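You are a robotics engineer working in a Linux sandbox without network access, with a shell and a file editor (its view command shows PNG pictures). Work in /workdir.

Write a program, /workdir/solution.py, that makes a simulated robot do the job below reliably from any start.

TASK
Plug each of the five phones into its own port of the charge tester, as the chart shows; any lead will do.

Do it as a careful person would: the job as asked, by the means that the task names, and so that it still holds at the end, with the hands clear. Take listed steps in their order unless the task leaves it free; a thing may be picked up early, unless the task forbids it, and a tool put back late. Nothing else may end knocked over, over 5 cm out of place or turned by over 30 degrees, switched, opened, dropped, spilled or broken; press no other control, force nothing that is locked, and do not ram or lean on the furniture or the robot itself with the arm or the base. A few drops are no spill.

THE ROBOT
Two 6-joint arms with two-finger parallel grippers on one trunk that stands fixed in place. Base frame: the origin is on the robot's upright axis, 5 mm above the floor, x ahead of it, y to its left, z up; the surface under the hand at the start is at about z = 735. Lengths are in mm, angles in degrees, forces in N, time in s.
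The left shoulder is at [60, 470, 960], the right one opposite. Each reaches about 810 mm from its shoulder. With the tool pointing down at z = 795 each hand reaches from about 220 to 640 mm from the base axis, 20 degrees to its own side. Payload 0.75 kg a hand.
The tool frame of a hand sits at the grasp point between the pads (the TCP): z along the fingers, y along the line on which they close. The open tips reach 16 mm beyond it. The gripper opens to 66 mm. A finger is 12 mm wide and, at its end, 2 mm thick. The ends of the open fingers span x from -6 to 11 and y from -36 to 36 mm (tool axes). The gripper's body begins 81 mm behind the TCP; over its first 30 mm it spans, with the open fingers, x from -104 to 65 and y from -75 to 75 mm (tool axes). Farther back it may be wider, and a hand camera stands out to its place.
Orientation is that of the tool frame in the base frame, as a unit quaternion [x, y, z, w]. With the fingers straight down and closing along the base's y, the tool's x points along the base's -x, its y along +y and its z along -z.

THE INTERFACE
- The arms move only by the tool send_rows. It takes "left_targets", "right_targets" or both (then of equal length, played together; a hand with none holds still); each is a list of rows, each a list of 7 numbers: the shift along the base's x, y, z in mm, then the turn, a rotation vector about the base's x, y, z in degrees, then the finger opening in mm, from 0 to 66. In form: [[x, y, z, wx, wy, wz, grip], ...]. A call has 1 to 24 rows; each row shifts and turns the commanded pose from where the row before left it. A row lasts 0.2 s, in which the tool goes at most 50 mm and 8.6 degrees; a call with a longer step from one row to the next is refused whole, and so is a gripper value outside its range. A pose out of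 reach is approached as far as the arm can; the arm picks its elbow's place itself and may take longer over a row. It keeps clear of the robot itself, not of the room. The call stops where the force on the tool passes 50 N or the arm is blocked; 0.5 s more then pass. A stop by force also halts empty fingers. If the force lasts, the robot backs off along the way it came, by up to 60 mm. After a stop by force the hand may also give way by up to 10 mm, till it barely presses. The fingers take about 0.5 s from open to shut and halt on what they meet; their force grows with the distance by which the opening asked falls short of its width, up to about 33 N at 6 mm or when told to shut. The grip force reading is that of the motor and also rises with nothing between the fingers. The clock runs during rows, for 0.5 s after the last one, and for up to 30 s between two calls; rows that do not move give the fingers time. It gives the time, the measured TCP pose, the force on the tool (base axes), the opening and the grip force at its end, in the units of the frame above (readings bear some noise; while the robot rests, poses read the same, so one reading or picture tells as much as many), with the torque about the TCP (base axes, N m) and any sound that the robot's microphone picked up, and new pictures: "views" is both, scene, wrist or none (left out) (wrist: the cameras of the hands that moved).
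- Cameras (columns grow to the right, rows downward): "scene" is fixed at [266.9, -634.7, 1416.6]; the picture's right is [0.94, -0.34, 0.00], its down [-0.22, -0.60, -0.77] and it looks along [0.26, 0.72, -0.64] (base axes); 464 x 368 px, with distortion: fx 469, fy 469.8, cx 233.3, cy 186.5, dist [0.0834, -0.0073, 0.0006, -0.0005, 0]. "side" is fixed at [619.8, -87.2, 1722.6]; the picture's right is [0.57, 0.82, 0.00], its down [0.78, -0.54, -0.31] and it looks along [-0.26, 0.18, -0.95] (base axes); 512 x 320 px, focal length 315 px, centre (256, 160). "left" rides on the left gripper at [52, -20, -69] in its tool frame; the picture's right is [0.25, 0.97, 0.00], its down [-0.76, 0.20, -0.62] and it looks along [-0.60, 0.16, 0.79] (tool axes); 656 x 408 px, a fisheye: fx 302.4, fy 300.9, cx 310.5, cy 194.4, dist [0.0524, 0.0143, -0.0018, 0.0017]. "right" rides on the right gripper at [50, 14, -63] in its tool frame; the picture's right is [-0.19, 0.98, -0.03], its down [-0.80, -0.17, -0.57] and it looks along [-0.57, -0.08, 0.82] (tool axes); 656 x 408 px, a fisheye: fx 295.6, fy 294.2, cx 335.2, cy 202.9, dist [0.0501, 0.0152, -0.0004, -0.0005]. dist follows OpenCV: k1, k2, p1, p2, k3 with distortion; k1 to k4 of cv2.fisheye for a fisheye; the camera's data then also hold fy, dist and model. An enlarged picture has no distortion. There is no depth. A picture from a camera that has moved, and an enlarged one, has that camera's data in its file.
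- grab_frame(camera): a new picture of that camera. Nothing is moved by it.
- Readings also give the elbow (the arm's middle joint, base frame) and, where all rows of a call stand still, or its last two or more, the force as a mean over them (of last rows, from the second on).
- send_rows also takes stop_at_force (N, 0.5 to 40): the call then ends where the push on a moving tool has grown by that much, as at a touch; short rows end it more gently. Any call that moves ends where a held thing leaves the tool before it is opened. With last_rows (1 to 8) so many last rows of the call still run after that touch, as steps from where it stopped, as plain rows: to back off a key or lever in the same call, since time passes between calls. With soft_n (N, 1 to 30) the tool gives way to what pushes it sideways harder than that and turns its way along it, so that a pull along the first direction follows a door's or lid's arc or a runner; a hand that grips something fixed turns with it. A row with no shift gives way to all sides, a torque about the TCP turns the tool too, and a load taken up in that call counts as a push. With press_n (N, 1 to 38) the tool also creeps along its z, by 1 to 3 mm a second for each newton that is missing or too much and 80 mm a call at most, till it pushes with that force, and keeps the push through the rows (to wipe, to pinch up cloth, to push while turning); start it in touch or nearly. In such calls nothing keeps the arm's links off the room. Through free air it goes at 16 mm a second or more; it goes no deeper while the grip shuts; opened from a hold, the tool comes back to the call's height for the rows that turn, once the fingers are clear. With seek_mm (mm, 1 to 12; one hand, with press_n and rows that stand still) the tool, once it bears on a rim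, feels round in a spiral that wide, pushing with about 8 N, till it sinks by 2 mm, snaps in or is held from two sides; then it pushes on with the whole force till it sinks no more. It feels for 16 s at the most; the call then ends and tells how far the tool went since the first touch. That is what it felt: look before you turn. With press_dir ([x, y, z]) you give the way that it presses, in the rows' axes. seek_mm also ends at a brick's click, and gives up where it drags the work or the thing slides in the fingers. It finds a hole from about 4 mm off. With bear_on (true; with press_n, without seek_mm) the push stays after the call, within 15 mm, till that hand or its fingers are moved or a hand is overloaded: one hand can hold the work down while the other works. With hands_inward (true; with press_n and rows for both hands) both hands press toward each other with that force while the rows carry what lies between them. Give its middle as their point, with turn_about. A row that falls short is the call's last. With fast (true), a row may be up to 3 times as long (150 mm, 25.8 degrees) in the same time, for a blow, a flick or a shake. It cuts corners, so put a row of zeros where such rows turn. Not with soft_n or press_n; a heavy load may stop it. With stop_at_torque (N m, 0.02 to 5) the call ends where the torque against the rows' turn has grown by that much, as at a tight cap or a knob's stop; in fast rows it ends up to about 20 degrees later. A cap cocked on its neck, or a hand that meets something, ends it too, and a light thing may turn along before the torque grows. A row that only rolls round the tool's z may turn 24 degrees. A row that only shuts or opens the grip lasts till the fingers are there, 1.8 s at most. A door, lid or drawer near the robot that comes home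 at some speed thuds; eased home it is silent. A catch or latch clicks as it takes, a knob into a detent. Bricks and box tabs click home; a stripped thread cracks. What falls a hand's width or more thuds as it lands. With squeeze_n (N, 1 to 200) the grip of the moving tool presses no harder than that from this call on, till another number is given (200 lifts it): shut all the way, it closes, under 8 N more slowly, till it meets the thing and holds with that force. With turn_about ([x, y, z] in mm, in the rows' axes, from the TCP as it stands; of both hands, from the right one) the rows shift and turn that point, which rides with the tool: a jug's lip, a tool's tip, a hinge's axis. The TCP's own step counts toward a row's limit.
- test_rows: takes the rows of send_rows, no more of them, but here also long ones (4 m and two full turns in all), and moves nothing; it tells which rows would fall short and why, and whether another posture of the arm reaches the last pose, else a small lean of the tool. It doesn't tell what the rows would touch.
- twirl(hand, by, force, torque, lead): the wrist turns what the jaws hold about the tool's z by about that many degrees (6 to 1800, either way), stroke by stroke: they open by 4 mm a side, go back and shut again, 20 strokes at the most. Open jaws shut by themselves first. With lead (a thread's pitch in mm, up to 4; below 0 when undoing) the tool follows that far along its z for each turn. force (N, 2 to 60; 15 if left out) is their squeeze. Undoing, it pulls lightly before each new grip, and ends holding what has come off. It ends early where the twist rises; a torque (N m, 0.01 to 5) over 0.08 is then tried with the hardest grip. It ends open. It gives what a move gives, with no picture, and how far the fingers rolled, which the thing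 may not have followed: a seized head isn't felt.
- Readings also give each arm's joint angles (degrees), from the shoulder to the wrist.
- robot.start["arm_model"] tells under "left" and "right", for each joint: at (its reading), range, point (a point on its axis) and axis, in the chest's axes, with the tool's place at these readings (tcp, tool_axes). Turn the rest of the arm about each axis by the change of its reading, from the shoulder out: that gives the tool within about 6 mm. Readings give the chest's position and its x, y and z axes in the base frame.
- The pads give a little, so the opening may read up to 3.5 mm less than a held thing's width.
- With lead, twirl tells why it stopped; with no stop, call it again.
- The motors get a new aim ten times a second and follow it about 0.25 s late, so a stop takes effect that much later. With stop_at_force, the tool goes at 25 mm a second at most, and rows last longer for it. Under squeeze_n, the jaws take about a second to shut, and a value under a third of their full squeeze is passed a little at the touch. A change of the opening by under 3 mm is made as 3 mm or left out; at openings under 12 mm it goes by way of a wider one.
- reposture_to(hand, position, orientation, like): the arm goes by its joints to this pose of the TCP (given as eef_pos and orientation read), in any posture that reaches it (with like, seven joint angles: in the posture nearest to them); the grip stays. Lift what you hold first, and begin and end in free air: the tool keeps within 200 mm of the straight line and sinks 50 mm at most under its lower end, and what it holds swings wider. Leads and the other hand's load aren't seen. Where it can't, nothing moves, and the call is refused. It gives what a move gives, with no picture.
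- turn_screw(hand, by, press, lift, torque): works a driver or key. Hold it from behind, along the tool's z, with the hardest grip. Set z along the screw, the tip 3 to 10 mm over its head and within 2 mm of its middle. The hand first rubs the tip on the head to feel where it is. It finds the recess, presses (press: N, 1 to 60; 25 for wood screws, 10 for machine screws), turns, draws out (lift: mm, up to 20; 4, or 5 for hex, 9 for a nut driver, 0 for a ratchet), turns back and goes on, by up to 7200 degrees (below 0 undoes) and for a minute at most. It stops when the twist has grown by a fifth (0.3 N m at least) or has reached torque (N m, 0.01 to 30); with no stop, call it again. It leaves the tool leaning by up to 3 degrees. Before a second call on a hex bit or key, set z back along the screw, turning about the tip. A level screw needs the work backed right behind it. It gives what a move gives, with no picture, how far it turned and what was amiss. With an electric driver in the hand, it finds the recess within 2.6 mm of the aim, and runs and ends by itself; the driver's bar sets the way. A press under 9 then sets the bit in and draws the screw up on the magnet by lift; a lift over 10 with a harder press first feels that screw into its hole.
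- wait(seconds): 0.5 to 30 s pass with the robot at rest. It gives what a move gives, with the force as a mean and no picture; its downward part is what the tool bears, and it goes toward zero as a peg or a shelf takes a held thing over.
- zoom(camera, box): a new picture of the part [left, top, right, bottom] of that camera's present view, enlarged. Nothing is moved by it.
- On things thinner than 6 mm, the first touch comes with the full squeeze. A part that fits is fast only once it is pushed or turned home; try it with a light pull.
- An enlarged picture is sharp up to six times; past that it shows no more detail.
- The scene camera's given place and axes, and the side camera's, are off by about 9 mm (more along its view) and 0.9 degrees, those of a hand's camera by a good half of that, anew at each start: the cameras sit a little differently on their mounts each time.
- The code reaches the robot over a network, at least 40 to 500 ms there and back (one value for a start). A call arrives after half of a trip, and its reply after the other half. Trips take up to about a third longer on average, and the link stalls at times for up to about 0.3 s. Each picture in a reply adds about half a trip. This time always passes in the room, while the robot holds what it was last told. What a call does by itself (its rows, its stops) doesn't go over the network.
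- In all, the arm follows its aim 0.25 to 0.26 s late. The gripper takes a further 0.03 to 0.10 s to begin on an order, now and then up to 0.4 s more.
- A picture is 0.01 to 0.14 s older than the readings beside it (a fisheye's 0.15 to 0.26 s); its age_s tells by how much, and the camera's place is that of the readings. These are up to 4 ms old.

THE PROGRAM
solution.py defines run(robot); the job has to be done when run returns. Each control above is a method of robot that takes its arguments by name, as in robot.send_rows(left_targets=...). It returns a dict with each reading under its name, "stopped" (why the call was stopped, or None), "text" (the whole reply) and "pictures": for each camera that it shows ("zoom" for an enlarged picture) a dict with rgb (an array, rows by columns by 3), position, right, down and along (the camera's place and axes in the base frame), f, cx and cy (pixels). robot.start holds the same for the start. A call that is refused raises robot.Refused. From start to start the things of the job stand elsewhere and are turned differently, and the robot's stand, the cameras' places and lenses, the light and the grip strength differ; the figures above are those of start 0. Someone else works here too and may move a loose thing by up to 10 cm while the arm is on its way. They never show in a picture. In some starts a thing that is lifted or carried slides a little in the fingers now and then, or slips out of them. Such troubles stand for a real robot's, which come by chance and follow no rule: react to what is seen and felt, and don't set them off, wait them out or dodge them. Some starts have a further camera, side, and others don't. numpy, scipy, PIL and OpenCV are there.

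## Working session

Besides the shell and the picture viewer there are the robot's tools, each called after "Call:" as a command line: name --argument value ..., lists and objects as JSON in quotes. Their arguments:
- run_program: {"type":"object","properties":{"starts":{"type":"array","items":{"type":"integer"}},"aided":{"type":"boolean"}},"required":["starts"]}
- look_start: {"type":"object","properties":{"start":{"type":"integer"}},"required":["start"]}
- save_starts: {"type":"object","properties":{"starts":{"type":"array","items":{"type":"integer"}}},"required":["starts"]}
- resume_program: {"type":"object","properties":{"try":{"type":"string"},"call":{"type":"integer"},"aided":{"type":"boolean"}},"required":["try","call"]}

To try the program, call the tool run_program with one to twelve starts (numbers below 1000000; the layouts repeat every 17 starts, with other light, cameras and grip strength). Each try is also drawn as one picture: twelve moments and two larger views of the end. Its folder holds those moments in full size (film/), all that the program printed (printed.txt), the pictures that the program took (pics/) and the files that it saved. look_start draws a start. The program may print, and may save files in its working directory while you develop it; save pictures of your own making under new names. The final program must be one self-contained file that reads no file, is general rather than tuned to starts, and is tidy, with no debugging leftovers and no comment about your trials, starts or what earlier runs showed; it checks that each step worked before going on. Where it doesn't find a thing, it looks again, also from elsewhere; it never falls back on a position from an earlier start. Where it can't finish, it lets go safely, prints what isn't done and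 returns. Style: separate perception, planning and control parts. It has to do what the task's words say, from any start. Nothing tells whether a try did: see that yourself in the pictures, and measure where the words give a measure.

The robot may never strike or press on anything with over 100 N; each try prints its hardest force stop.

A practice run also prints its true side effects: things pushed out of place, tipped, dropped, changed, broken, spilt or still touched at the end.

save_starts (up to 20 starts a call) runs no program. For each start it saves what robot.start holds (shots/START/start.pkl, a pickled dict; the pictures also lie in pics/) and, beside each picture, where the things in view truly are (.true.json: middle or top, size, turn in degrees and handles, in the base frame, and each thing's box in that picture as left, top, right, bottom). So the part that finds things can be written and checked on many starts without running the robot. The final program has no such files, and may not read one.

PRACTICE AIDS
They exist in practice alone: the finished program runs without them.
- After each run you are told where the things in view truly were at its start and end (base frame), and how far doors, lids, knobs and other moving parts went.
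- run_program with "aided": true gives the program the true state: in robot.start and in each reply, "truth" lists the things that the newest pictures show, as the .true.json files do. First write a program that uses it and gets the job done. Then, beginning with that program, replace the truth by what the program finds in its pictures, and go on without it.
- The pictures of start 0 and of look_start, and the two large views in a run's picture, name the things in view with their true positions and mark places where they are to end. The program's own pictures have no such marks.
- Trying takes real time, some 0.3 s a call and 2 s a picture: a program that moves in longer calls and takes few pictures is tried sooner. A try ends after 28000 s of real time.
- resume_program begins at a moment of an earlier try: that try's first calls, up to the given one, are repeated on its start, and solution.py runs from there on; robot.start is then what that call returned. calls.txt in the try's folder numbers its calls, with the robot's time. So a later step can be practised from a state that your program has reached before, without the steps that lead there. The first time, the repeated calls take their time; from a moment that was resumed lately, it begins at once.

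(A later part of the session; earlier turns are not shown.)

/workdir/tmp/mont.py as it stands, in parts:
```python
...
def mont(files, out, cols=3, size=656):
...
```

View /workdir/tmp/m.png

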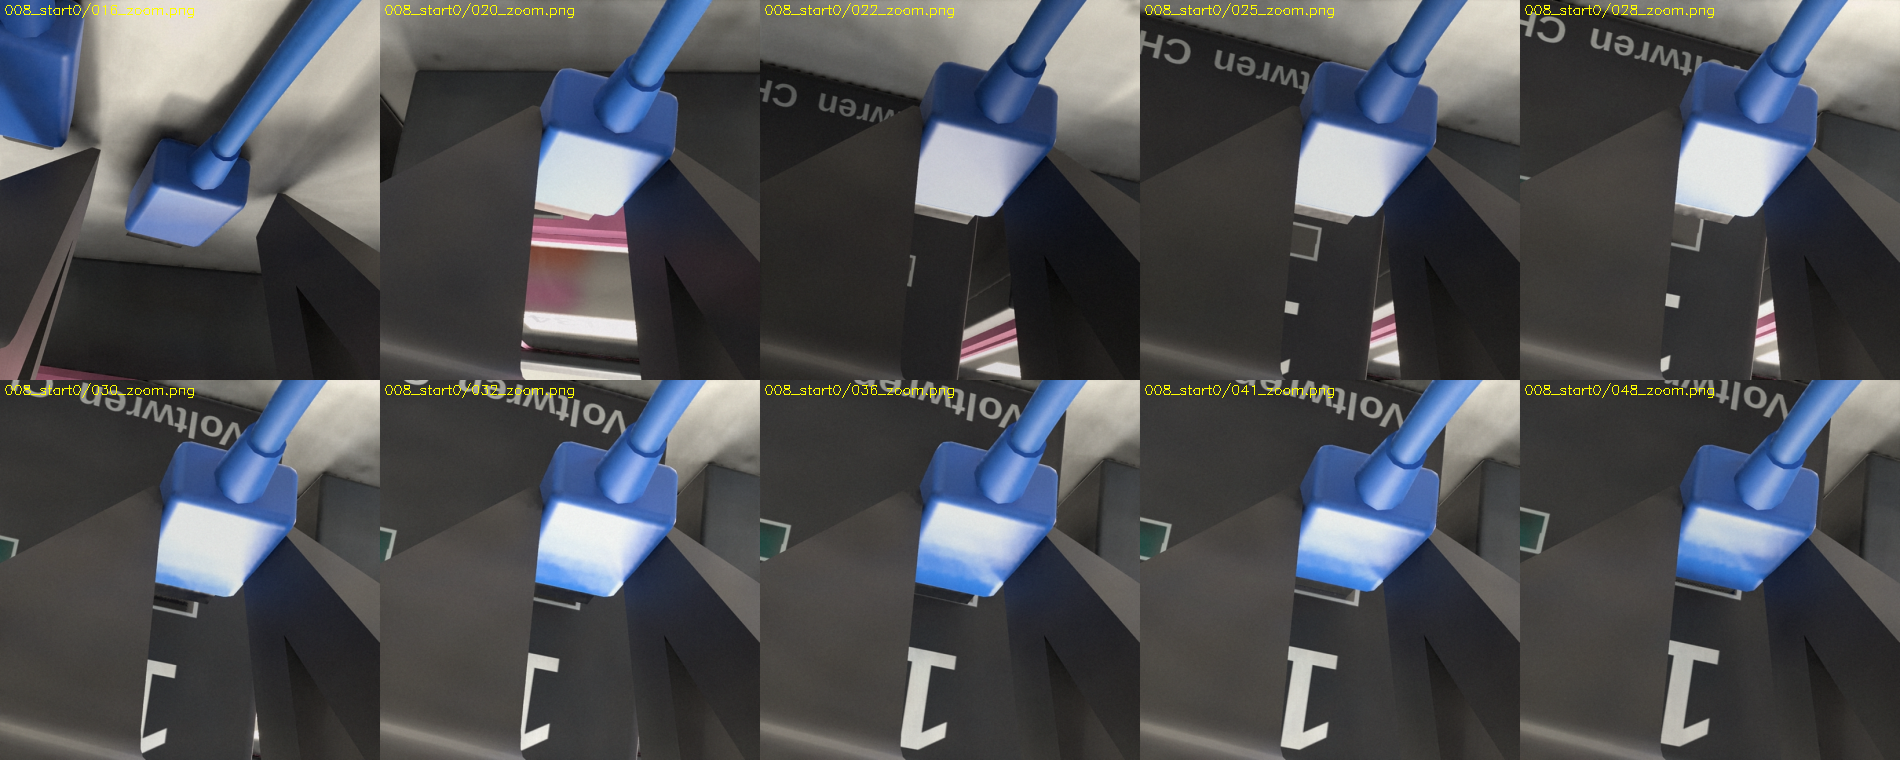

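```bash
cd /workdir && ls && cat dev/base.py dev/kin.py dev/ctl.py && ls runs dev tmp
```

```text
dev
pics
runs
shots
solution.py
start0
tmp
import numpy as np, time, pickle, cv2
from scipy.spatial.transform import Rotation as Rot
np.set_printoptions(precision=2, suppress=True, linewidth=200)
DOWN = np.array([[-1,0,0],[0,1,0],[0,0,-1.]])
def rv(v): return Rot.from_rotvec(np.asarray(v,float), degrees=True).as_matrix()
def lg(R): return Rot.from_matrix(R).as_rotvec(degrees=True)
def lean(yaw, tilt): return rv([0,0,yaw])@rv([0,-tilt,0])@DOWN
def project(pic, P):
    A=np.array([pic['right'],pic['down'],pic['along']]); X=(np.atleast_2d(P)-pic['position'])@A.T
    if pic.get('model')=='fisheye':
        r=np.hypot(X[:,0],X[:,1])+1e-9; th=np.arctan2(r,X[:,2]); k=pic['dist']
        td=th*(1+k[0]*th**2+k[1]*th**4+k[2]*th**6+k[3]*th**8)
        return np.c_[pic['cx']+pic['f']*td*X[:,0]/r, pic['cy']+pic['fy']*td*X[:,1]/r]
    return np.c_[pic['cx']+pic['f']*X[:,0]/X[:,2], pic['cy']+pic['f']*X[:,1]/X[:,2]]
class Hand:
    def __init__(s, robot, h, log):
        s.robot, s.h, s.r, s.log = robot, h, robot.start, log
        s.cp, s.cR = s.pose()
        pic = robot.start['pictures'].get(h) or robot.grab_frame(camera=h)['pictures'][h]
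        s.cam = {k:v for k,v in pic.items() if k!='rgb'}
        s.mp = s.cR.T@(pic['position']-s.cp); s.mA = np.array([pic['right'],pic['down'],pic['along']])@s.cR
    def pose(s):
        return np.array(s.r[s.h+'_eef_pos']), Rot.from_quat(s.r[s.h+'_orientation']).as_matrix()
    def send(s, rows, **k):
        rows=np.array(rows,float)
        s.r = r = s.robot.send_rows(**{s.h+'_targets': rows.tolist()}, **k)
        for x in rows: s.cp = s.cp+x[:3]; s.cR = rv(x[3:6])@s.cR
        p,R = s.pose(); h=s.h
        print('%6.1f'%r['t'], 'd', rows.sum(0)[:6], 'p', p, 'err', p-s.cp, lg(R@s.cR.T), 'q', np.delete(r[h+'_joint angles'],2), 'F', r[h+'_contact_force'], 'g', r[h+'_gripper_width'], r[h+'_grasp_force'], r['stopped'] or '', [l for l in r['text'].split('\n') if not l.startswith(('t:','left_','right_','chest')) and 'joints allow' not in l] or '')
        s.log.append(dict(kind='send',h=h,rows=rows,k=k,cp=s.cp.copy(),cR=s.cR.copy(),r={a:b for a,b in r.items()}))
        return r
    def goto(s, p, R, g, step=30, rest=0, **k):
        d = np.array(p)-s.cp; w = lg(R@s.cR.T)
        n = int(max(1, np.ceil(np.linalg.norm(d)/step), np.ceil(np.linalg.norm(w)/6)))
        return s.send([list(d/n)+list(w/n)+[g]]*n+[[0]*6+[g]]*rest, **k)
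    def zoom(s, P=None, half=55, tool=None, tag=''):
        p,R=s.pose(); A=s.mA@R.T
        if tool is not None: P=p+R@tool
        u,v=project(dict(s.cam,position=p+R@s.mp,right=A[0],down=A[1],along=A[2]),np.array(P,float))[0]
        u=int(np.clip(u,half,656-half)); v=int(np.clip(v,half,408-half))
        z=s.robot.zoom(camera=s.h, box=[u-half,v-half,u+half,v+half])
        s.log.append(dict(kind='zoom',h=s.h,tag=tag,pic=z['pictures']['zoom'],p=p,R=R,truth=z.get('truth'),q=s.r[s.h+'_joint angles'],box=[u-half,v-half,u+half,v+half]))
        return z
def near(truth, p, name='plug'):
    c=[t for t in truth if name in t['name']]
    return min(c,key=lambda t:np.linalg.norm(np.array(t['centre'])-p)) if c else None
import numpy as np
from scipy.spatial.transform import Rotation as Rot
class Kin:
    def __init__(s, m, chest):
        idx=[0,1,3,4,5,6]
        s.q0=np.array(m['at'])[idx]; s.pt=np.array(m['point'])[idx]+chest; s.ax=np.array(m['axis'])[idx]
        s.ax/=np.linalg.norm(s.ax,axis=1)[:,None]
        s.tcp=np.array(m['tcp'])+chest; s.R0=Rot.from_matrix(np.array(m['tool_axes']).T).as_matrix(); s.rng=np.array(m['range'])[idx]
    def fk(s,q,jac=False):
        R=np.eye(3); t=np.zeros(3); A=[];P=[]
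        for a,p,d in zip(s.ax,s.pt,np.radians(q-s.q0)):
            A.append(R@a);P.append(R@p+t)
            Ri=Rot.from_rotvec(a*d).as_matrix(); t=t+R@(p-Ri@p); R=R@Ri
        x=R@s.tcp+t
        if jac:
            A=np.array(A);P=np.array(P)
            return x,R@s.R0,np.vstack([np.cross(A,x-P).T*np.pi/180,A.T])
        return x,R@s.R0
    def ik(s,p,R,q):
        q=np.array(q,float)
        for i in range(30):
            x,Rq,J=s.fk(q,True); e=np.r_[p-x,Rot.from_matrix(R@Rq.T).as_rotvec(degrees=True)]
            if np.abs(e).max()<1e-4: break
            d=np.linalg.solve(J.T@J+1e-6*np.eye(6),J.T@e); q+=d*min(1,15/np.abs(d).max())
        return q
GIVE=np.degrees(1/np.array([43,265,227,78,37,10.4]))
class Arm(Hand):
    def __init__(s, robot, h, log):
        super().__init__(robot,h,log)
        s.K=Kin(robot.start['arm_model'][h],np.array([0,0,960.]))
        s.g=s.r[h+'_gripper_width']; s.up=np.zeros(6); s.dn=np.zeros(6); s.tip=np.array([0,0,16.])
    def sync(s,p):
        s.goto(p,DOWN,66)
        s.r=s.robot.reposture_to(hand=s.h,position=list(map(float,p)),orientation=[0,1,0,0]); s.cp=np.array(p,float); s.cR=DOWN
    def q(s):
        q=np.delete(s.r[s.h+'_joint angles'],2); p,R=s.pose()
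        x,Rq,J=s.K.fk(q,True); e=np.r_[p-x,lg(R@Rq.T)]
        W=1/np.array([.12]*3+[.05]*3)**2
        return q+np.linalg.solve(J.T@(J*W[:,None])+np.eye(6)/.03**2,J.T@(W*e))
    def tippos(s):
        p,R=s.K.fk(s.q()); return p+R@s.tip
    def qc(s): return s.K.ik(s.cp,s.cR,s.q())
    def band(s,q):
        x,R,J=s.K.fk(q,True); tau=-(J[2]*180/np.pi+np.cross(J[3:].T,-R[:,2]*120)[:,2])/100
        return tau*np.array([0,-.21,-.2,-.45,0,0]), np.array([.13,.2,.48,.23,.25,.22])+np.abs(tau)*[0,.13,0,0,0,0]
    def gotoq(s,qc,n=None,rest=1,step=30,**k):
        q0=s.qc(); p1,R1=s.K.fk(qc)
        n=n or int(max(1,np.ceil(np.linalg.norm(p1-s.cp)/step),np.ceil(np.linalg.norm(lg(R1@s.cR.T))/6)))
        rows=[];p,R=s.cp,s.cR
        for i in range(1,n+1):
            p2,R2=s.K.fk(q0+(qc-q0)*i/n); rows.append([*(p2-p),*lg(R2@R.T),s.g]); p,R=p2,R2
        return s.send(rows+[[0]*6+[s.g]]*rest,**k)
    def move(s,p,R,g=None,rest=1,step=30,**k):
        if g is not None: s.g=g
        p=np.array(p,float)
        q0=s.q(); qt=s.K.ik(p,R,q0); d=qt-q0; c,w=s.band(qt)
        far=np.abs(d).max()>6
        if far: s.up*=.3; s.dn*=.3
        lag=np.where(np.abs(d)>.03,c+np.where(d>0,w+s.up,-w+s.dn),s.qc()-q0)
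        r=s.goto(*s.K.fk(qt+lag),s.g,rest=rest,step=step,**k) if far else s.gotoq(qt+lag,rest=rest,step=step,**k)
        q1=s.q(); m=q1-q0; lag=s.qc()-q1
        if not r['stopped'] and k.get('learn',1):
            s.up+=np.where(m>.08,.6*(lag-c-w-s.up),0); s.dn+=np.where(m<-.08,.6*(lag-c+w-s.dn),0)
        pa,Ra=s.K.fk(q1)
        print('        miss',pa-p,lg(Ra@R.T),'dq',q1-qt)
        return r
    def force_lag(s,F):
        x,R,J=s.K.fk(s.q(),True); Jt=J[:3]*180/np.pi+np.cross(J[3:].T,R@s.tip).T
        return GIVE*(Jt.T@F)/1000
def run(robot):
    log=[]
    try: body(robot,log)
    finally: pickle.dump((robot.start,log),open('log.pkl','wb'))
    print(' '*3000)
dev:
base.py
ctl.py
e2.py
e3.py
e4.py
e5.py
e6.py
e7.py
kin.py

runs:
002_start0
003_start0
004_start0
005_start0
006_start0
006_start1
006_start2
007_start17
007_start22
007_start25
007_start28
007_start31
008_start0

tmp:
a.py
m.png
mont.py
scene0.png
scene1.png
scene2.png
z.png
```

View /workdir/start0/pics/000_scene.png

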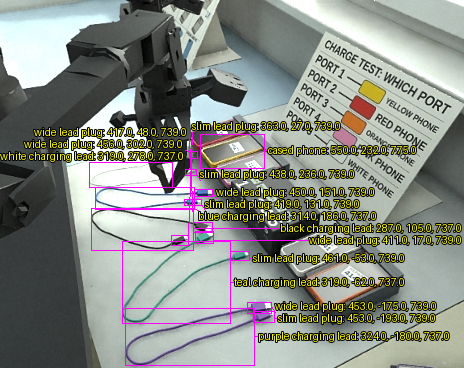

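```bash
cd /workdir && cat dev/e6.py dev/e7.py dev/e5.py tmp/mont.py && python3 -c "
import pickle
st,log=pickle.load(open('runs/007_start17/log.pkl','rb'))
for i,l in enumerate(log):
    print(i,l['kind'],l['h'],l.get('tag'),l.get('box'), list(l['r'].get('pictures',{}).keys()) if l['kind']=='send' else '')
print(st.keys())
print(st['arm_model'])
for t in st['truth']: print(t)
"
```

```text
def run(robot):
    log=[]
    try: body(robot,log)
    finally: pickle.dump((robot.start,log),open('log.pkl','wb'))
    print(' '*3000)
def body(robot,log):
    L=Arm(robot,'left',log); H=Arm(robot,'right',log)
    for A,sg in ((H,-1),(L,1)):
        p=np.array([340,sg*330,1040.])
        A.goto(p,DOWN,66)
        A.r=robot.reposture_to(hand=A.h,position=p.tolist(),orientation=[0,1,0,0]); print(A.r['text'])
        A.cp=p; A.cR=DOWN
        A.send([[0]*6+[66]])
    for A,sg in ((H,-1),(L,1)):
        A.goto([380,sg*250,1040],DOWN,66,rest=1,views='wrist')
        A.zoom([440,sg*250,740],100,tag='top')
        A.goto([380,sg*50,1040],DOWN,66,rest=1,views='wrist')
        A.zoom([440,sg*50,740],100,tag='top')
        A.goto([380,sg*50,950],lean(0,35),66,rest=1,views='wrist')
        A.zoom([520,sg*50,775],110,tag='front')
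        A.goto([380,sg*200,950],lean(0,30),66,rest=1,views='wrist')
        A.zoom([520,sg*200,775],110,tag='front')
        A.goto([320,sg*150,830],DOWN,66,rest=1,views='wrist')
        A.zoom(tool=[0,0,10],half=140,tag='finger66')
        A.send([[0]*6+[30]]*2)
        A.zoom(tool=[0,0,10],half=90,tag='finger30')
        A.goto([340,sg*330,1040],DOWN,66)
def body(robot,log):
    H=Arm(robot,'left',log); O=Arm(robot,'right',log)
    O.sync([340,-330,1040]); H.sync([370,200,1030])
    R=lean(-18,35); a=rv([0,0,-18])[:,0]; P=np.array([450,151,739.])
    p=P-a*8
    H.move(p+[0,0,120],R,32)
    H.move(p+[0,0,50],R)
    H.move(p+[0,0,26],R); H.zoom(P,100)
    for i in range(8):
        z0=H.pose()[0][2]; H.send([[0,0,-3,0,0,0,32],[0]*6+[32]])
        if z0-H.pose()[0][2]<.7: break
    H.zoom(P,100)
    H.g=0; H.send([[0]*6+[0]]*4)
    H.move(p+[0,0,60],R,step=15)
    z=H.zoom(tool=[0,0,12],half=80); t=near(z['truth'],H.pose()[0]); print('T',t)
    pa,Ra=H.K.fk(H.q()); Y=rv([0,0,t['yaw']+90])
    H.tip=Ra.T@(t['centre']+Y[:,0]*20.5-pa); R=rv([0,0,8])@Y.T@Ra
    G=rv([0,0,8]); S=np.array([499.7,69.6,775])
    def to(v,**k): return H.move(S+G@v-R@H.tip,R,**k)
    def where(tag,pic=False):
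        s='W %s %s'%(tag,G.T@(H.tippos()-S))+' rot %s'%(G.T@lg(H.K.fk(H.q())[1]@R.T))+' F %s'%(G.T@H.r['left_contact_force'])+(' SNAP' if 'heard' in H.r['text'] else '')
        if pic:
            z=H.zoom(tool=[0,0,12],half=80); t=near(z['truth'],H.pose()[0]); s+=' true %s yaw %s tilt %s'%(G.T@(t['centre']-S)+[20.5,0,0],t['yaw']+82,t['tilt'])
        print(s)
    to([-40,0,0],step=15); where('far',1)
    z=H.zoom(tool=[0,0,12],half=80); t=near(z['truth'],H.pose()[0])
    pa,Ra=H.K.fk(H.q()); Y=rv([0,0,t['yaw']+90])
    H.tip=Ra.T@(t['centre']+Y[:,0]*20.5-pa); R=rv([0,0,8])@Y.T@Ra
    for x in (-25,-15,-8,-4):
        to([x,0,0],step=4); where('app',1)
    for x in (-2,0,2,4):
        q0=H.q(); dq=H.K.ik(H.K.fk(q0)[0]+G[:,0]*2,H.K.fk(q0)[1],q0)-q0
        H.gotoq(H.qc()+dq); where('adv',1)
    for f in (2,4,6):
        H.gotoq(H.qc()+H.force_lag(G[:,0]*2),step=4); where('F%d'%f,1)
def run(robot):
    log=[]
    try: body(robot,log)
    finally: pickle.dump((robot.start,log),open('log.pkl','wb'))
    print(' '*3000)
def body(robot,log):
    L=Arm(robot,'left',log); H=Arm(robot,'right',log)
    for A in (L,H):
        A.send([[0]*6+[66]]*3)
        A.send([[0.01,0,0,0,0,0,66]]*3)
    L.goto([330,400,1000],DOWN,66)
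    rng=np.random.default_rng(0)
    for A,sg in ((H,-1),(L,1)):
        for x,y,z,yaw,tilt in [(340,150,1000,0,0),(400,100,860,0,35),(470,30,850,10,35),(470,130,850,-10,35),(470,230,850,0,35),(450,330,850,10,35),(380,330,800,-30,25),(380,200,800,30,25),(380,80,800,0,35),(380,0,800,-10,35)]:
            A.goto([x,sg*y,z],lean(yaw*sg,tilt),66,rest=1)
            q=A.qc()
            for d in (2,-2,2,0):
                A.goto(*A.K.fk(q+d*np.array([.5,1,-.7,1,1,-1])),66,step=8,rest=1)
        A.goto([330,sg*400,1000],DOWN,66)
    H.send([[0,0,-3,0,0,0,66]]*8,stop_at_force=0.5)
    H.send([[0,0,3,0,0,0,66]]*8,stop_at_force=0.5)
    H.send([[0]*6+[66]]*3)
    H.send([[0.01,0,0,0,0,0,66]]*3)
    print(robot.test_rows(right_targets=[[0,0,0,0,0,0,66]])['text'])
    print(robot.test_rows(right_targets=[[600,0,0,0,0,0,66]])['text'])
import sys, cv2, numpy as np
def mont(files, out, cols=3, size=656):
    t=[]
    for f in files:
        im=cv2.imread(f) if isinstance(f,str) else f
        s=size/max(im.shape[:2]); im=cv2.resize(im,None,fx=s,fy=s,interpolation=cv2.INTER_AREA if s<1 else cv2.INTER_CUBIC)
        if isinstance(f,str): cv2.putText(im,'/'.join(f.split('/')[-3::2]),(4,14),0,0.45,(0,255,255),1)
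        t.append(im)
    h=max(i.shape[0] for i in t); w=max(i.shape[1] for i in t)
    t=[cv2.copyMakeBorder(i,0,h-i.shape[0],0,w-i.shape[1],cv2.BORDER_CONSTANT) for i in t]
    while len(t)%cols: t.append(t[0]*0)
    cv2.imwrite(out,np.vstack([np.hstack(t[i:i+cols]) for i in range(0,len(t),cols)]))
if __name__=='__main__':
    mont(sys.argv[3:],'tmp/m.png',int(sys.argv[1]),int(sys.argv[2]))
0 send right None None []
1 send right None None []
2 send left None None []
3 send left None None []
4 send right None None ['right']
5 zoom right top [251, 9, 451, 209] 
6 send right None None ['right']
7 zoom right top [251, 7, 451, 207] 
8 send right None None ['right']
9 zoom right front [241, 0, 461, 220] 
10 send right None None ['right']
11 zoom right front [240, 3, 460, 223] 
12 send right None None ['right']
13 zoom right finger66 [186, 48, 466, 328] 
14 send right None None []
15 zoom right finger30 [236, 98, 416, 278] 
16 send right None None []
17 send left None None ['left']
18 zoom left top [207, 10, 407, 210] 
19 send left None None ['left']
20 zoom left top [209, 10, 409, 210] 
21 send left None None ['left']
22 zoom left front [198, 0, 418, 220] 
23 send left None None ['left']
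24 zoom left front [200, 2, 420, 222] 
25 send left None None ['left']
26 zoom left finger66 [196, 50, 476, 330] 
27 send left None None []
28 zoom left finger30 [246, 100, 426, 280] 
29 send left None None []
dict_keys(['stopped', 'text', 't', 'left_eef_pos', 'left_orientation', 'left_contact_force', 'left_wrist_torque', 'left_gripper_width', 'left_grasp_force', 'left_joint angles', 'left_elbow', 'right_eef_pos', 'right_orientation', 'right_contact_force', 'right_wrist_torque', 'right_gripper_width', 'right_grasp_force', 'right_joint angles', 'right_elbow', 'chest position', 'chest axes', 'truth', 'pictures', 'arm_model'])
{'left': {'at': [49.92, 4.94, 0.0, 82.72, 0.17, 93.31, 49.75], 'range': [[-175.0, 175.0], [-104.0, 70.0], [0.0, 0.0], [2.0, 178.0], [-175.0, 175.0], [-105.0, 126.0], [-175.0, 175.0]], 'point': [[60.0, 470.0, -48.0], [60.0, 470.0, 0.0], [60.0, 470.0, 0.0], [114.8, 404.8, 293.8], [243.5, 251.9, 301.9], [307.8, 175.5, 306.0], [306.5, 176.7, 201.3]], 'axis': [[0.0, 0.0, -1.0], [0.7651, 0.6439, 0.0], [0.0, 0.0, 0.0], [0.7651, 0.6439, 0.0], [-0.6434, 0.7645, -0.0409], [0.7652, 0.6438, -0.0029], [0.0131, -0.0111, 0.9999]], 'slides': [False, False, False, False, False, False, False], 'tcp': [305.3, 177.7, 106.3], 'tool_axes': [[-0.9999, 0.0022, 0.0123], [0.0024, 0.9999, 0.011], [-0.0123, 0.0111, -0.9999]]}, 'right': {'at': [52.67, 20.09, 0.0, 78.78, 0.03, 82.01, 52.32], 'range': [[-175.0, 175.0], [-104.0, 70.0], [0.0, 0.0], [2.0, 178.0], [-175.0, 175.0], [-105.0, 126.0], [-175.0, 175.0]], 'point': [[60.0, -470.0, -48.1], [60.0, -470.0, 0.0], [60.0, -470.0, 0.0], [156.4, -343.6, 261.3], [276.2, -186.5, 230.5], [336.1, -107.9, 215.0], [335.1, -109.1, 110.3]], 'axis': [[0.0, 0.0, 1.0], [-0.7952, 0.6064, 0.0], [0.0, 0.0, 0.0], [-0.7952, 0.6064, 0.0], [0.5991, 0.7857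, -0.1542], [-0.7951, 0.6064, 0.0005], [-0.0097, -0.012, -0.9999]], 'slides': [False, False, False, False, False, False, False], 'tcp': [334.3, -110.3, 15.3], 'tool_axes': [[-0.9999, -0.0052, 0.009], [-0.0053, 0.9999, -0.0119], [-0.0089, -0.012, -0.9999]]}}
{'name': 'white charging lead', 'centre': [319.0, 278.0, 737.0], 'corners': [[437.0, 303.0, 739.0], [226.0, 300.0, 737.0], [224.0, 273.0, 737.0], [421.0, 236.0, 739.0]], 'top_z': 739.0}
{'name': 'wide lead plug', 'centre': [456.0, 302.0, 739.0], 'size': [16.0, 9.0, 41.0], 'yaw': -94.0, 'tilt': 90, 'foot_top_z': [735.0, 744.0]}
{'name': 'slim lead plug', 'centre': [438.0, 237.0, 739.0], 'size': [12.0, 8.0, 36.0], 'yaw': -87.0, 'tilt': 90, 'foot_top_z': [735.0, 743.0]}
{'name': 'blue charging lead', 'centre': [318.0, 184.0, 737.0], 'corners': [[441.0, 156.0, 739.0], [249.0, 244.0, 737.0], [230.0, 212.0, 737.0], [400.0, 137.0, 739.0]], 'top_z': 739.0}
{'name': 'wide lead plug', 'centre': [459.0, 149.0, 739.0], 'size': [16.0, 9.0, 41.0], 'yaw': -109.0, 'tilt': 90, 'foot_top_z': [735.0, 744.0]}
{'name': 'slim lead plug', 'centre': [417.0, 135.0, 739.0], 'size': [12.0, 8.0, 36.0], 'yaw': -99.0, 'tilt': 90, 'foot_top_z': [735.0, 743.0]}
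{'name': 'black charging lead', 'centre': [287.0, 105.0, 737.0], 'corners': [[404.0, 63.0, 739.0], [222.0, 175.0, 737.0], [208.0, 151.0, 737.0], [336.0, 23.0, 738.0]], 'top_z': 739.0}
{'name': 'wide lead plug', 'centre': [417.0, 48.0, 739.0], 'size': [16.0, 9.0, 41.0], 'yaw': -140.0, 'tilt': 90, 'foot_top_z': [735.0, 744.0]}
{'name': 'slim lead plug', 'centre': [362.0, 29.0, 739.0], 'size': [12.0, 8.0, 36.0], 'yaw': -77.0, 'tilt': 90, 'foot_top_z': [735.0, 743.0]}
{'name': 'teal charging lead', 'centre': [318.0, -61.0, 737.0], 'corners': [[444.0, -53.0, 739.0], [391.0, 12.0, 739.0], [233.0, -95.0, 737.0], [249.0, -126.0, 737.0]], 'top_z': 739.0}
{'name': 'wide lead plug', 'centre': [410.0, 16.0, 739.0], 'size': [16.0, 9.0, 41.0], 'yaw': -79.0, 'tilt': 90, 'foot_top_z': [735.0, 744.0]}
{'name': 'slim lead plug', 'centre': [461.0, -53.0, 739.0], 'size': [12.0, 8.0, 36.0], 'yaw': -92.0, 'tilt': 90, 'foot_top_z': [735.0, 743.0]}
{'name': 'purple charging lead', 'centre': [324.0, -180.0, 737.0], 'corners': [[434.0, -171.0, 739.0], [229.0, -167.0, 737.0], [233.0, -199.0, 737.0], [436.0, -194.0, 739.0]], 'top_z': 739.0}
{'name': 'wide lead plug', 'centre': [453.0, -175.0, 739.0], 'size': [16.0, 9.0, 41.0], 'yaw': -100.0, 'tilt': 90, 'foot_top_z': [735.0, 744.0]}
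{'name': 'slim lead plug', 'centre': [453.0, -193.0, 739.0], 'size': [12.0, 8.0, 36.0], 'yaw': -86.0, 'tilt': 90, 'foot_top_z': [735.0, 743.0]}
{'name': 'cased phone', 'centre': [597.0, -120.0, 775.0], 'size': [68.0, 140.0, 13.0], 'yaw': -82.0, 'tilt': 0, 'foot_top_z': [768.0, 781.0]}
```

```bash
cd /workdir && python3 -c "
import pickle,sys,cv2
sys.path.insert(0,'tmp')
from mont import mont
st,log=pickle.load(open('runs/007_start17/log.pkl','rb'))
ims=[log[6]['r']['pictures']['right']['rgb'],log[7]['pic']['rgb'],log[9]['pic']['rgb'],log[21]['r']['pictures']['left']['rgb'],log[24]['pic']['rgb'],log[28]['pic']['rgb']]
mont([i[:,:,::-1].copy() for i in ims],'tmp/m.png',3,656)
"
```

```text
(no output)
```

View /workdir/tmp/m.png

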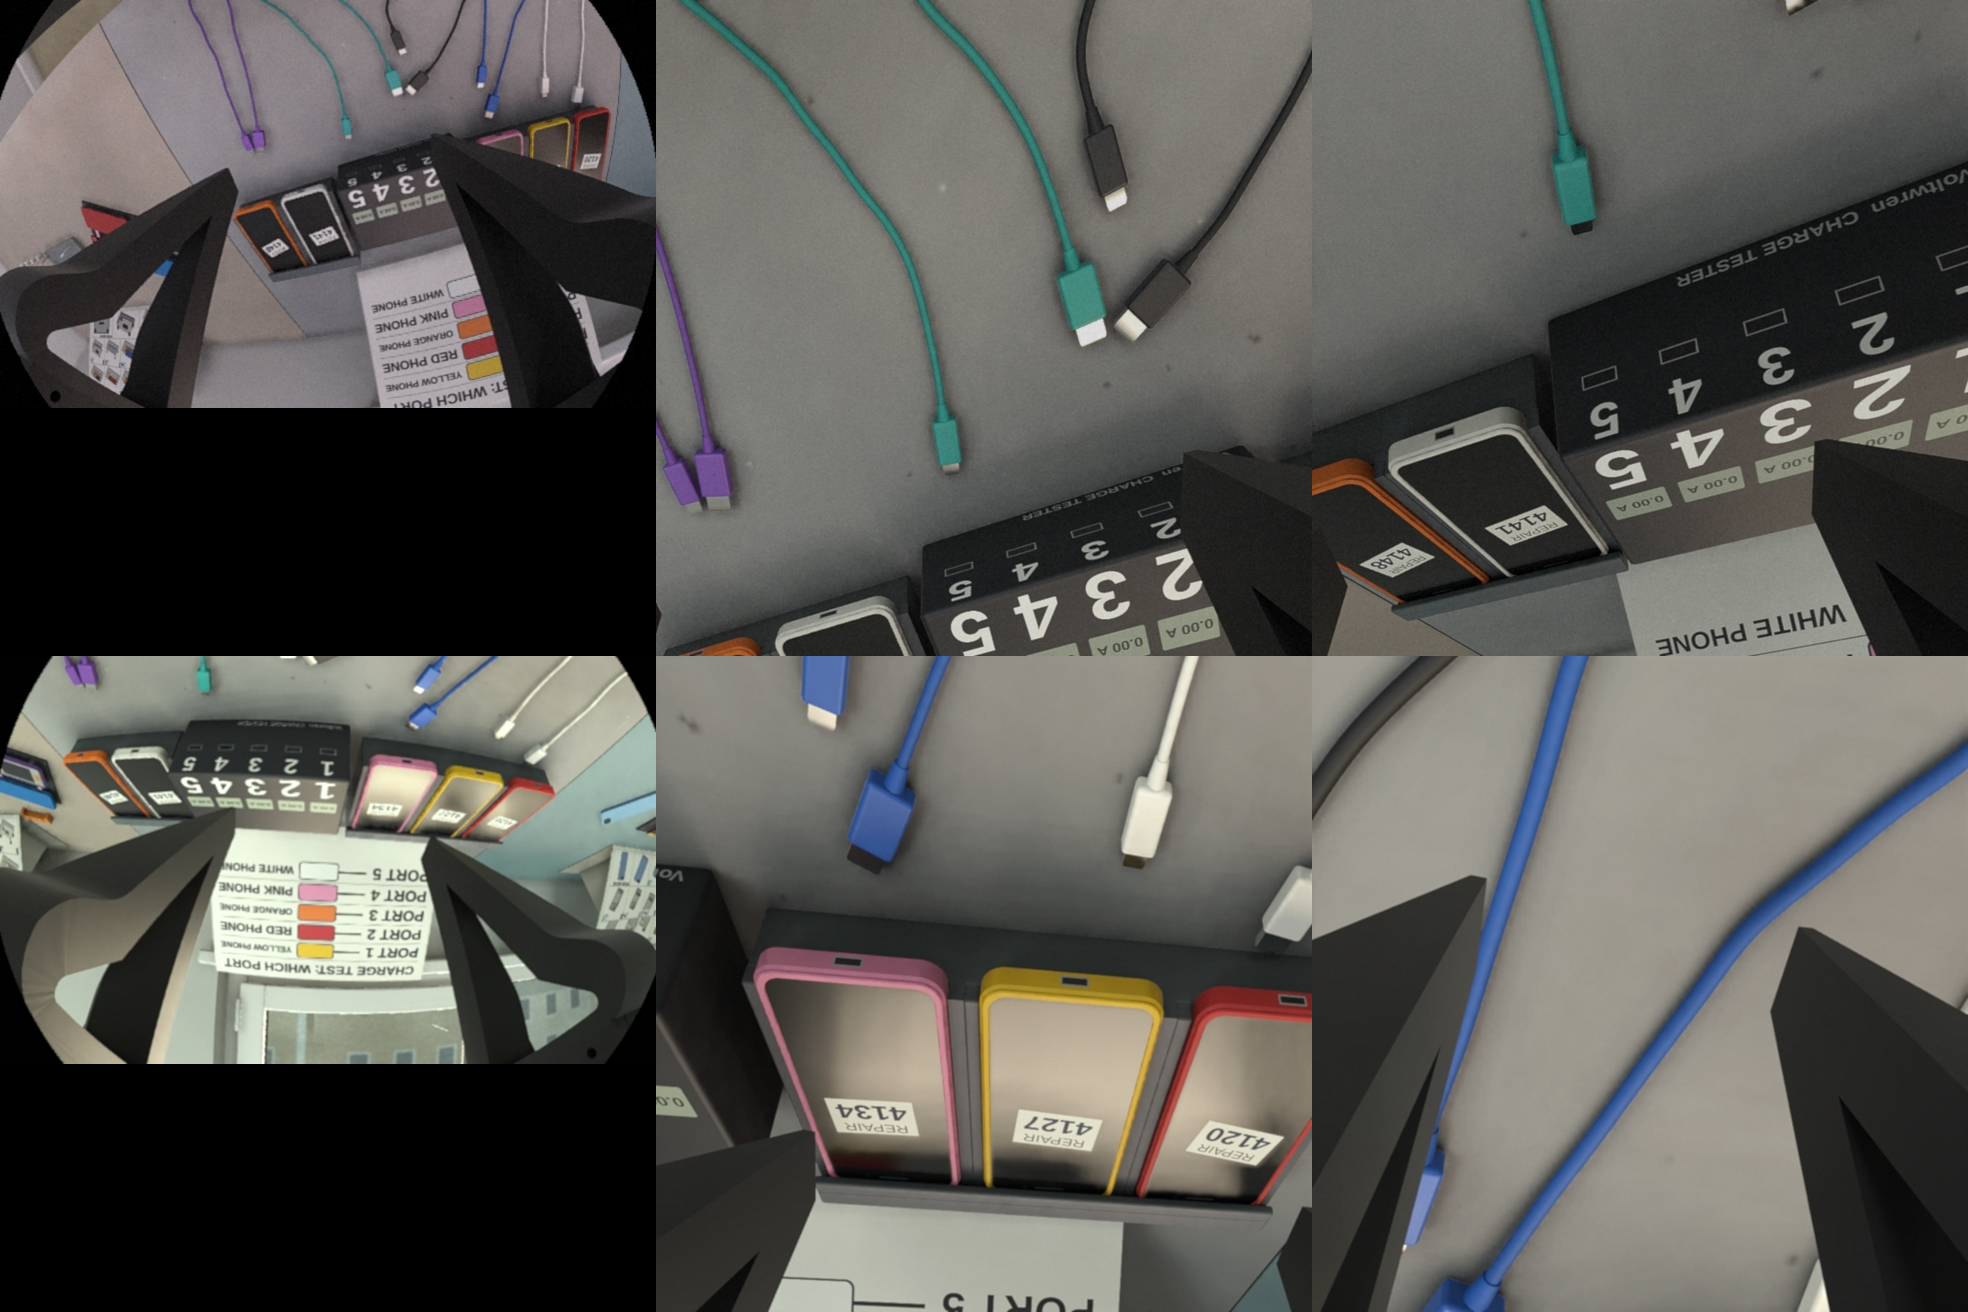

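```bash
cd /workdir && python3 -c "
import pickle,sys,cv2
sys.path.insert(0,'tmp')
from mont import mont
st,log=pickle.load(open('runs/008_start0/log.pkl','rb'))
z=[l['pic']['rgb'] for l in log if l['kind']=='zoom']
print(len(z))
log=pickle.load(open('runs/005_start0/log.pkl','rb'))
z2=[l['pic']['rgb'] for l in log if l['kind']=='zoom']
print(len(z2))
ims=[z[0],z[1],z[2],z[3],z[6],z[8],z[-1]]+z2[:5]
mont([i[::-1,::-1,::-1].copy() for i in ims],'tmp/m.png',4,480)
"; grep -E '^W|^T' runs/008_start0/printed.txt
```

```text
16
10
T {'name': 'wide lead plug', 'centre': [448.0, 153.0, 782.0], 'size': [16.0, 9.0, 41.0], 'yaw': -107.0, 'tilt': 91, 'foot_top_z': [777.0, 787.0]}
W far [-40.63   0.12  -0.94] rot [ 0.01 -0.2  -0.05] F [-3.38  7.54  1.9 ] true [-38.69   0.64  -2.  ] yaw 0.0 tilt 96
W app [-23.7   -0.88   0.17] rot [-0.06 -0.07  0.31] F [-3.24  7.12  1.4 ] true [-23.83  -1.44   1.  ] yaw 0.0 tilt 96
W app [-15.56   0.88  -0.2 ] rot [-0.12  0.08  0.3 ] F [-4.03  7.94  2.1 ] true [-15.49   0.41   0.  ] yaw 0.0 tilt 96
W app [-7.43 -0.03  0.14] rot [-0.04  0.06  0.02] F [-3.19  5.3   1.9 ] true [-7.57 -0.7   1.  ] yaw 0.0 tilt 96
W app [-3.95  0.37  0.68] rot [ 0.06  0.03 -0.13] F [-4.41  7.39  3.1 ] true [-4.46 -0.13  1.  ] yaw -1.0 tilt 96
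W adv [-3.   -1.39  0.68] rot [ 0.03  0.   -0.33] F [-4.32  8.08  2.  ] true [-3.61 -1.26  1.  ] yaw -1.0 tilt 96
W adv [-1.44 -1.6   0.73] rot [-0.03  0.05 -0.32] F [-4.95  7.16  2.3 ] true [-1.63 -1.54  1.  ] yaw -1.0 tilt 96
W adv [-1.02 -1.85  0.62] rot [-0.05  0.22 -0.25] F [-8.07 11.54  5.3 ] true [-1.63 -1.54  1.  ] yaw -1.0 tilt 91
W adv [-1.   -1.82  0.52] rot [ 0.02  0.3  -0.14] F [-9.87 13.1   6.  ] true [-1.63 -1.54  1.  ] yaw 0.0 tilt 91
W F2 [ 0.06 -1.67  0.47] rot [ 0.01  0.32 -0.02] F [-11.41  11.5    5.7 ] true [-0.64 -1.67  1.  ] yaw 0.0 tilt 91
W F4 [ 1.49 -1.17  0.42] rot [-0.22  0.32  0.26] F [-9.59  2.86  2.6 ] true [ 0.35 -1.81  1.  ] yaw 0.0 tilt 91
W F6 [ 2.31 -1.    0.36] rot [-0.36  0.33  0.3 ] F [-12.12   4.33   2.9 ] true [ 1.34 -1.95  1.  ] yaw 0.0 tilt 91
```

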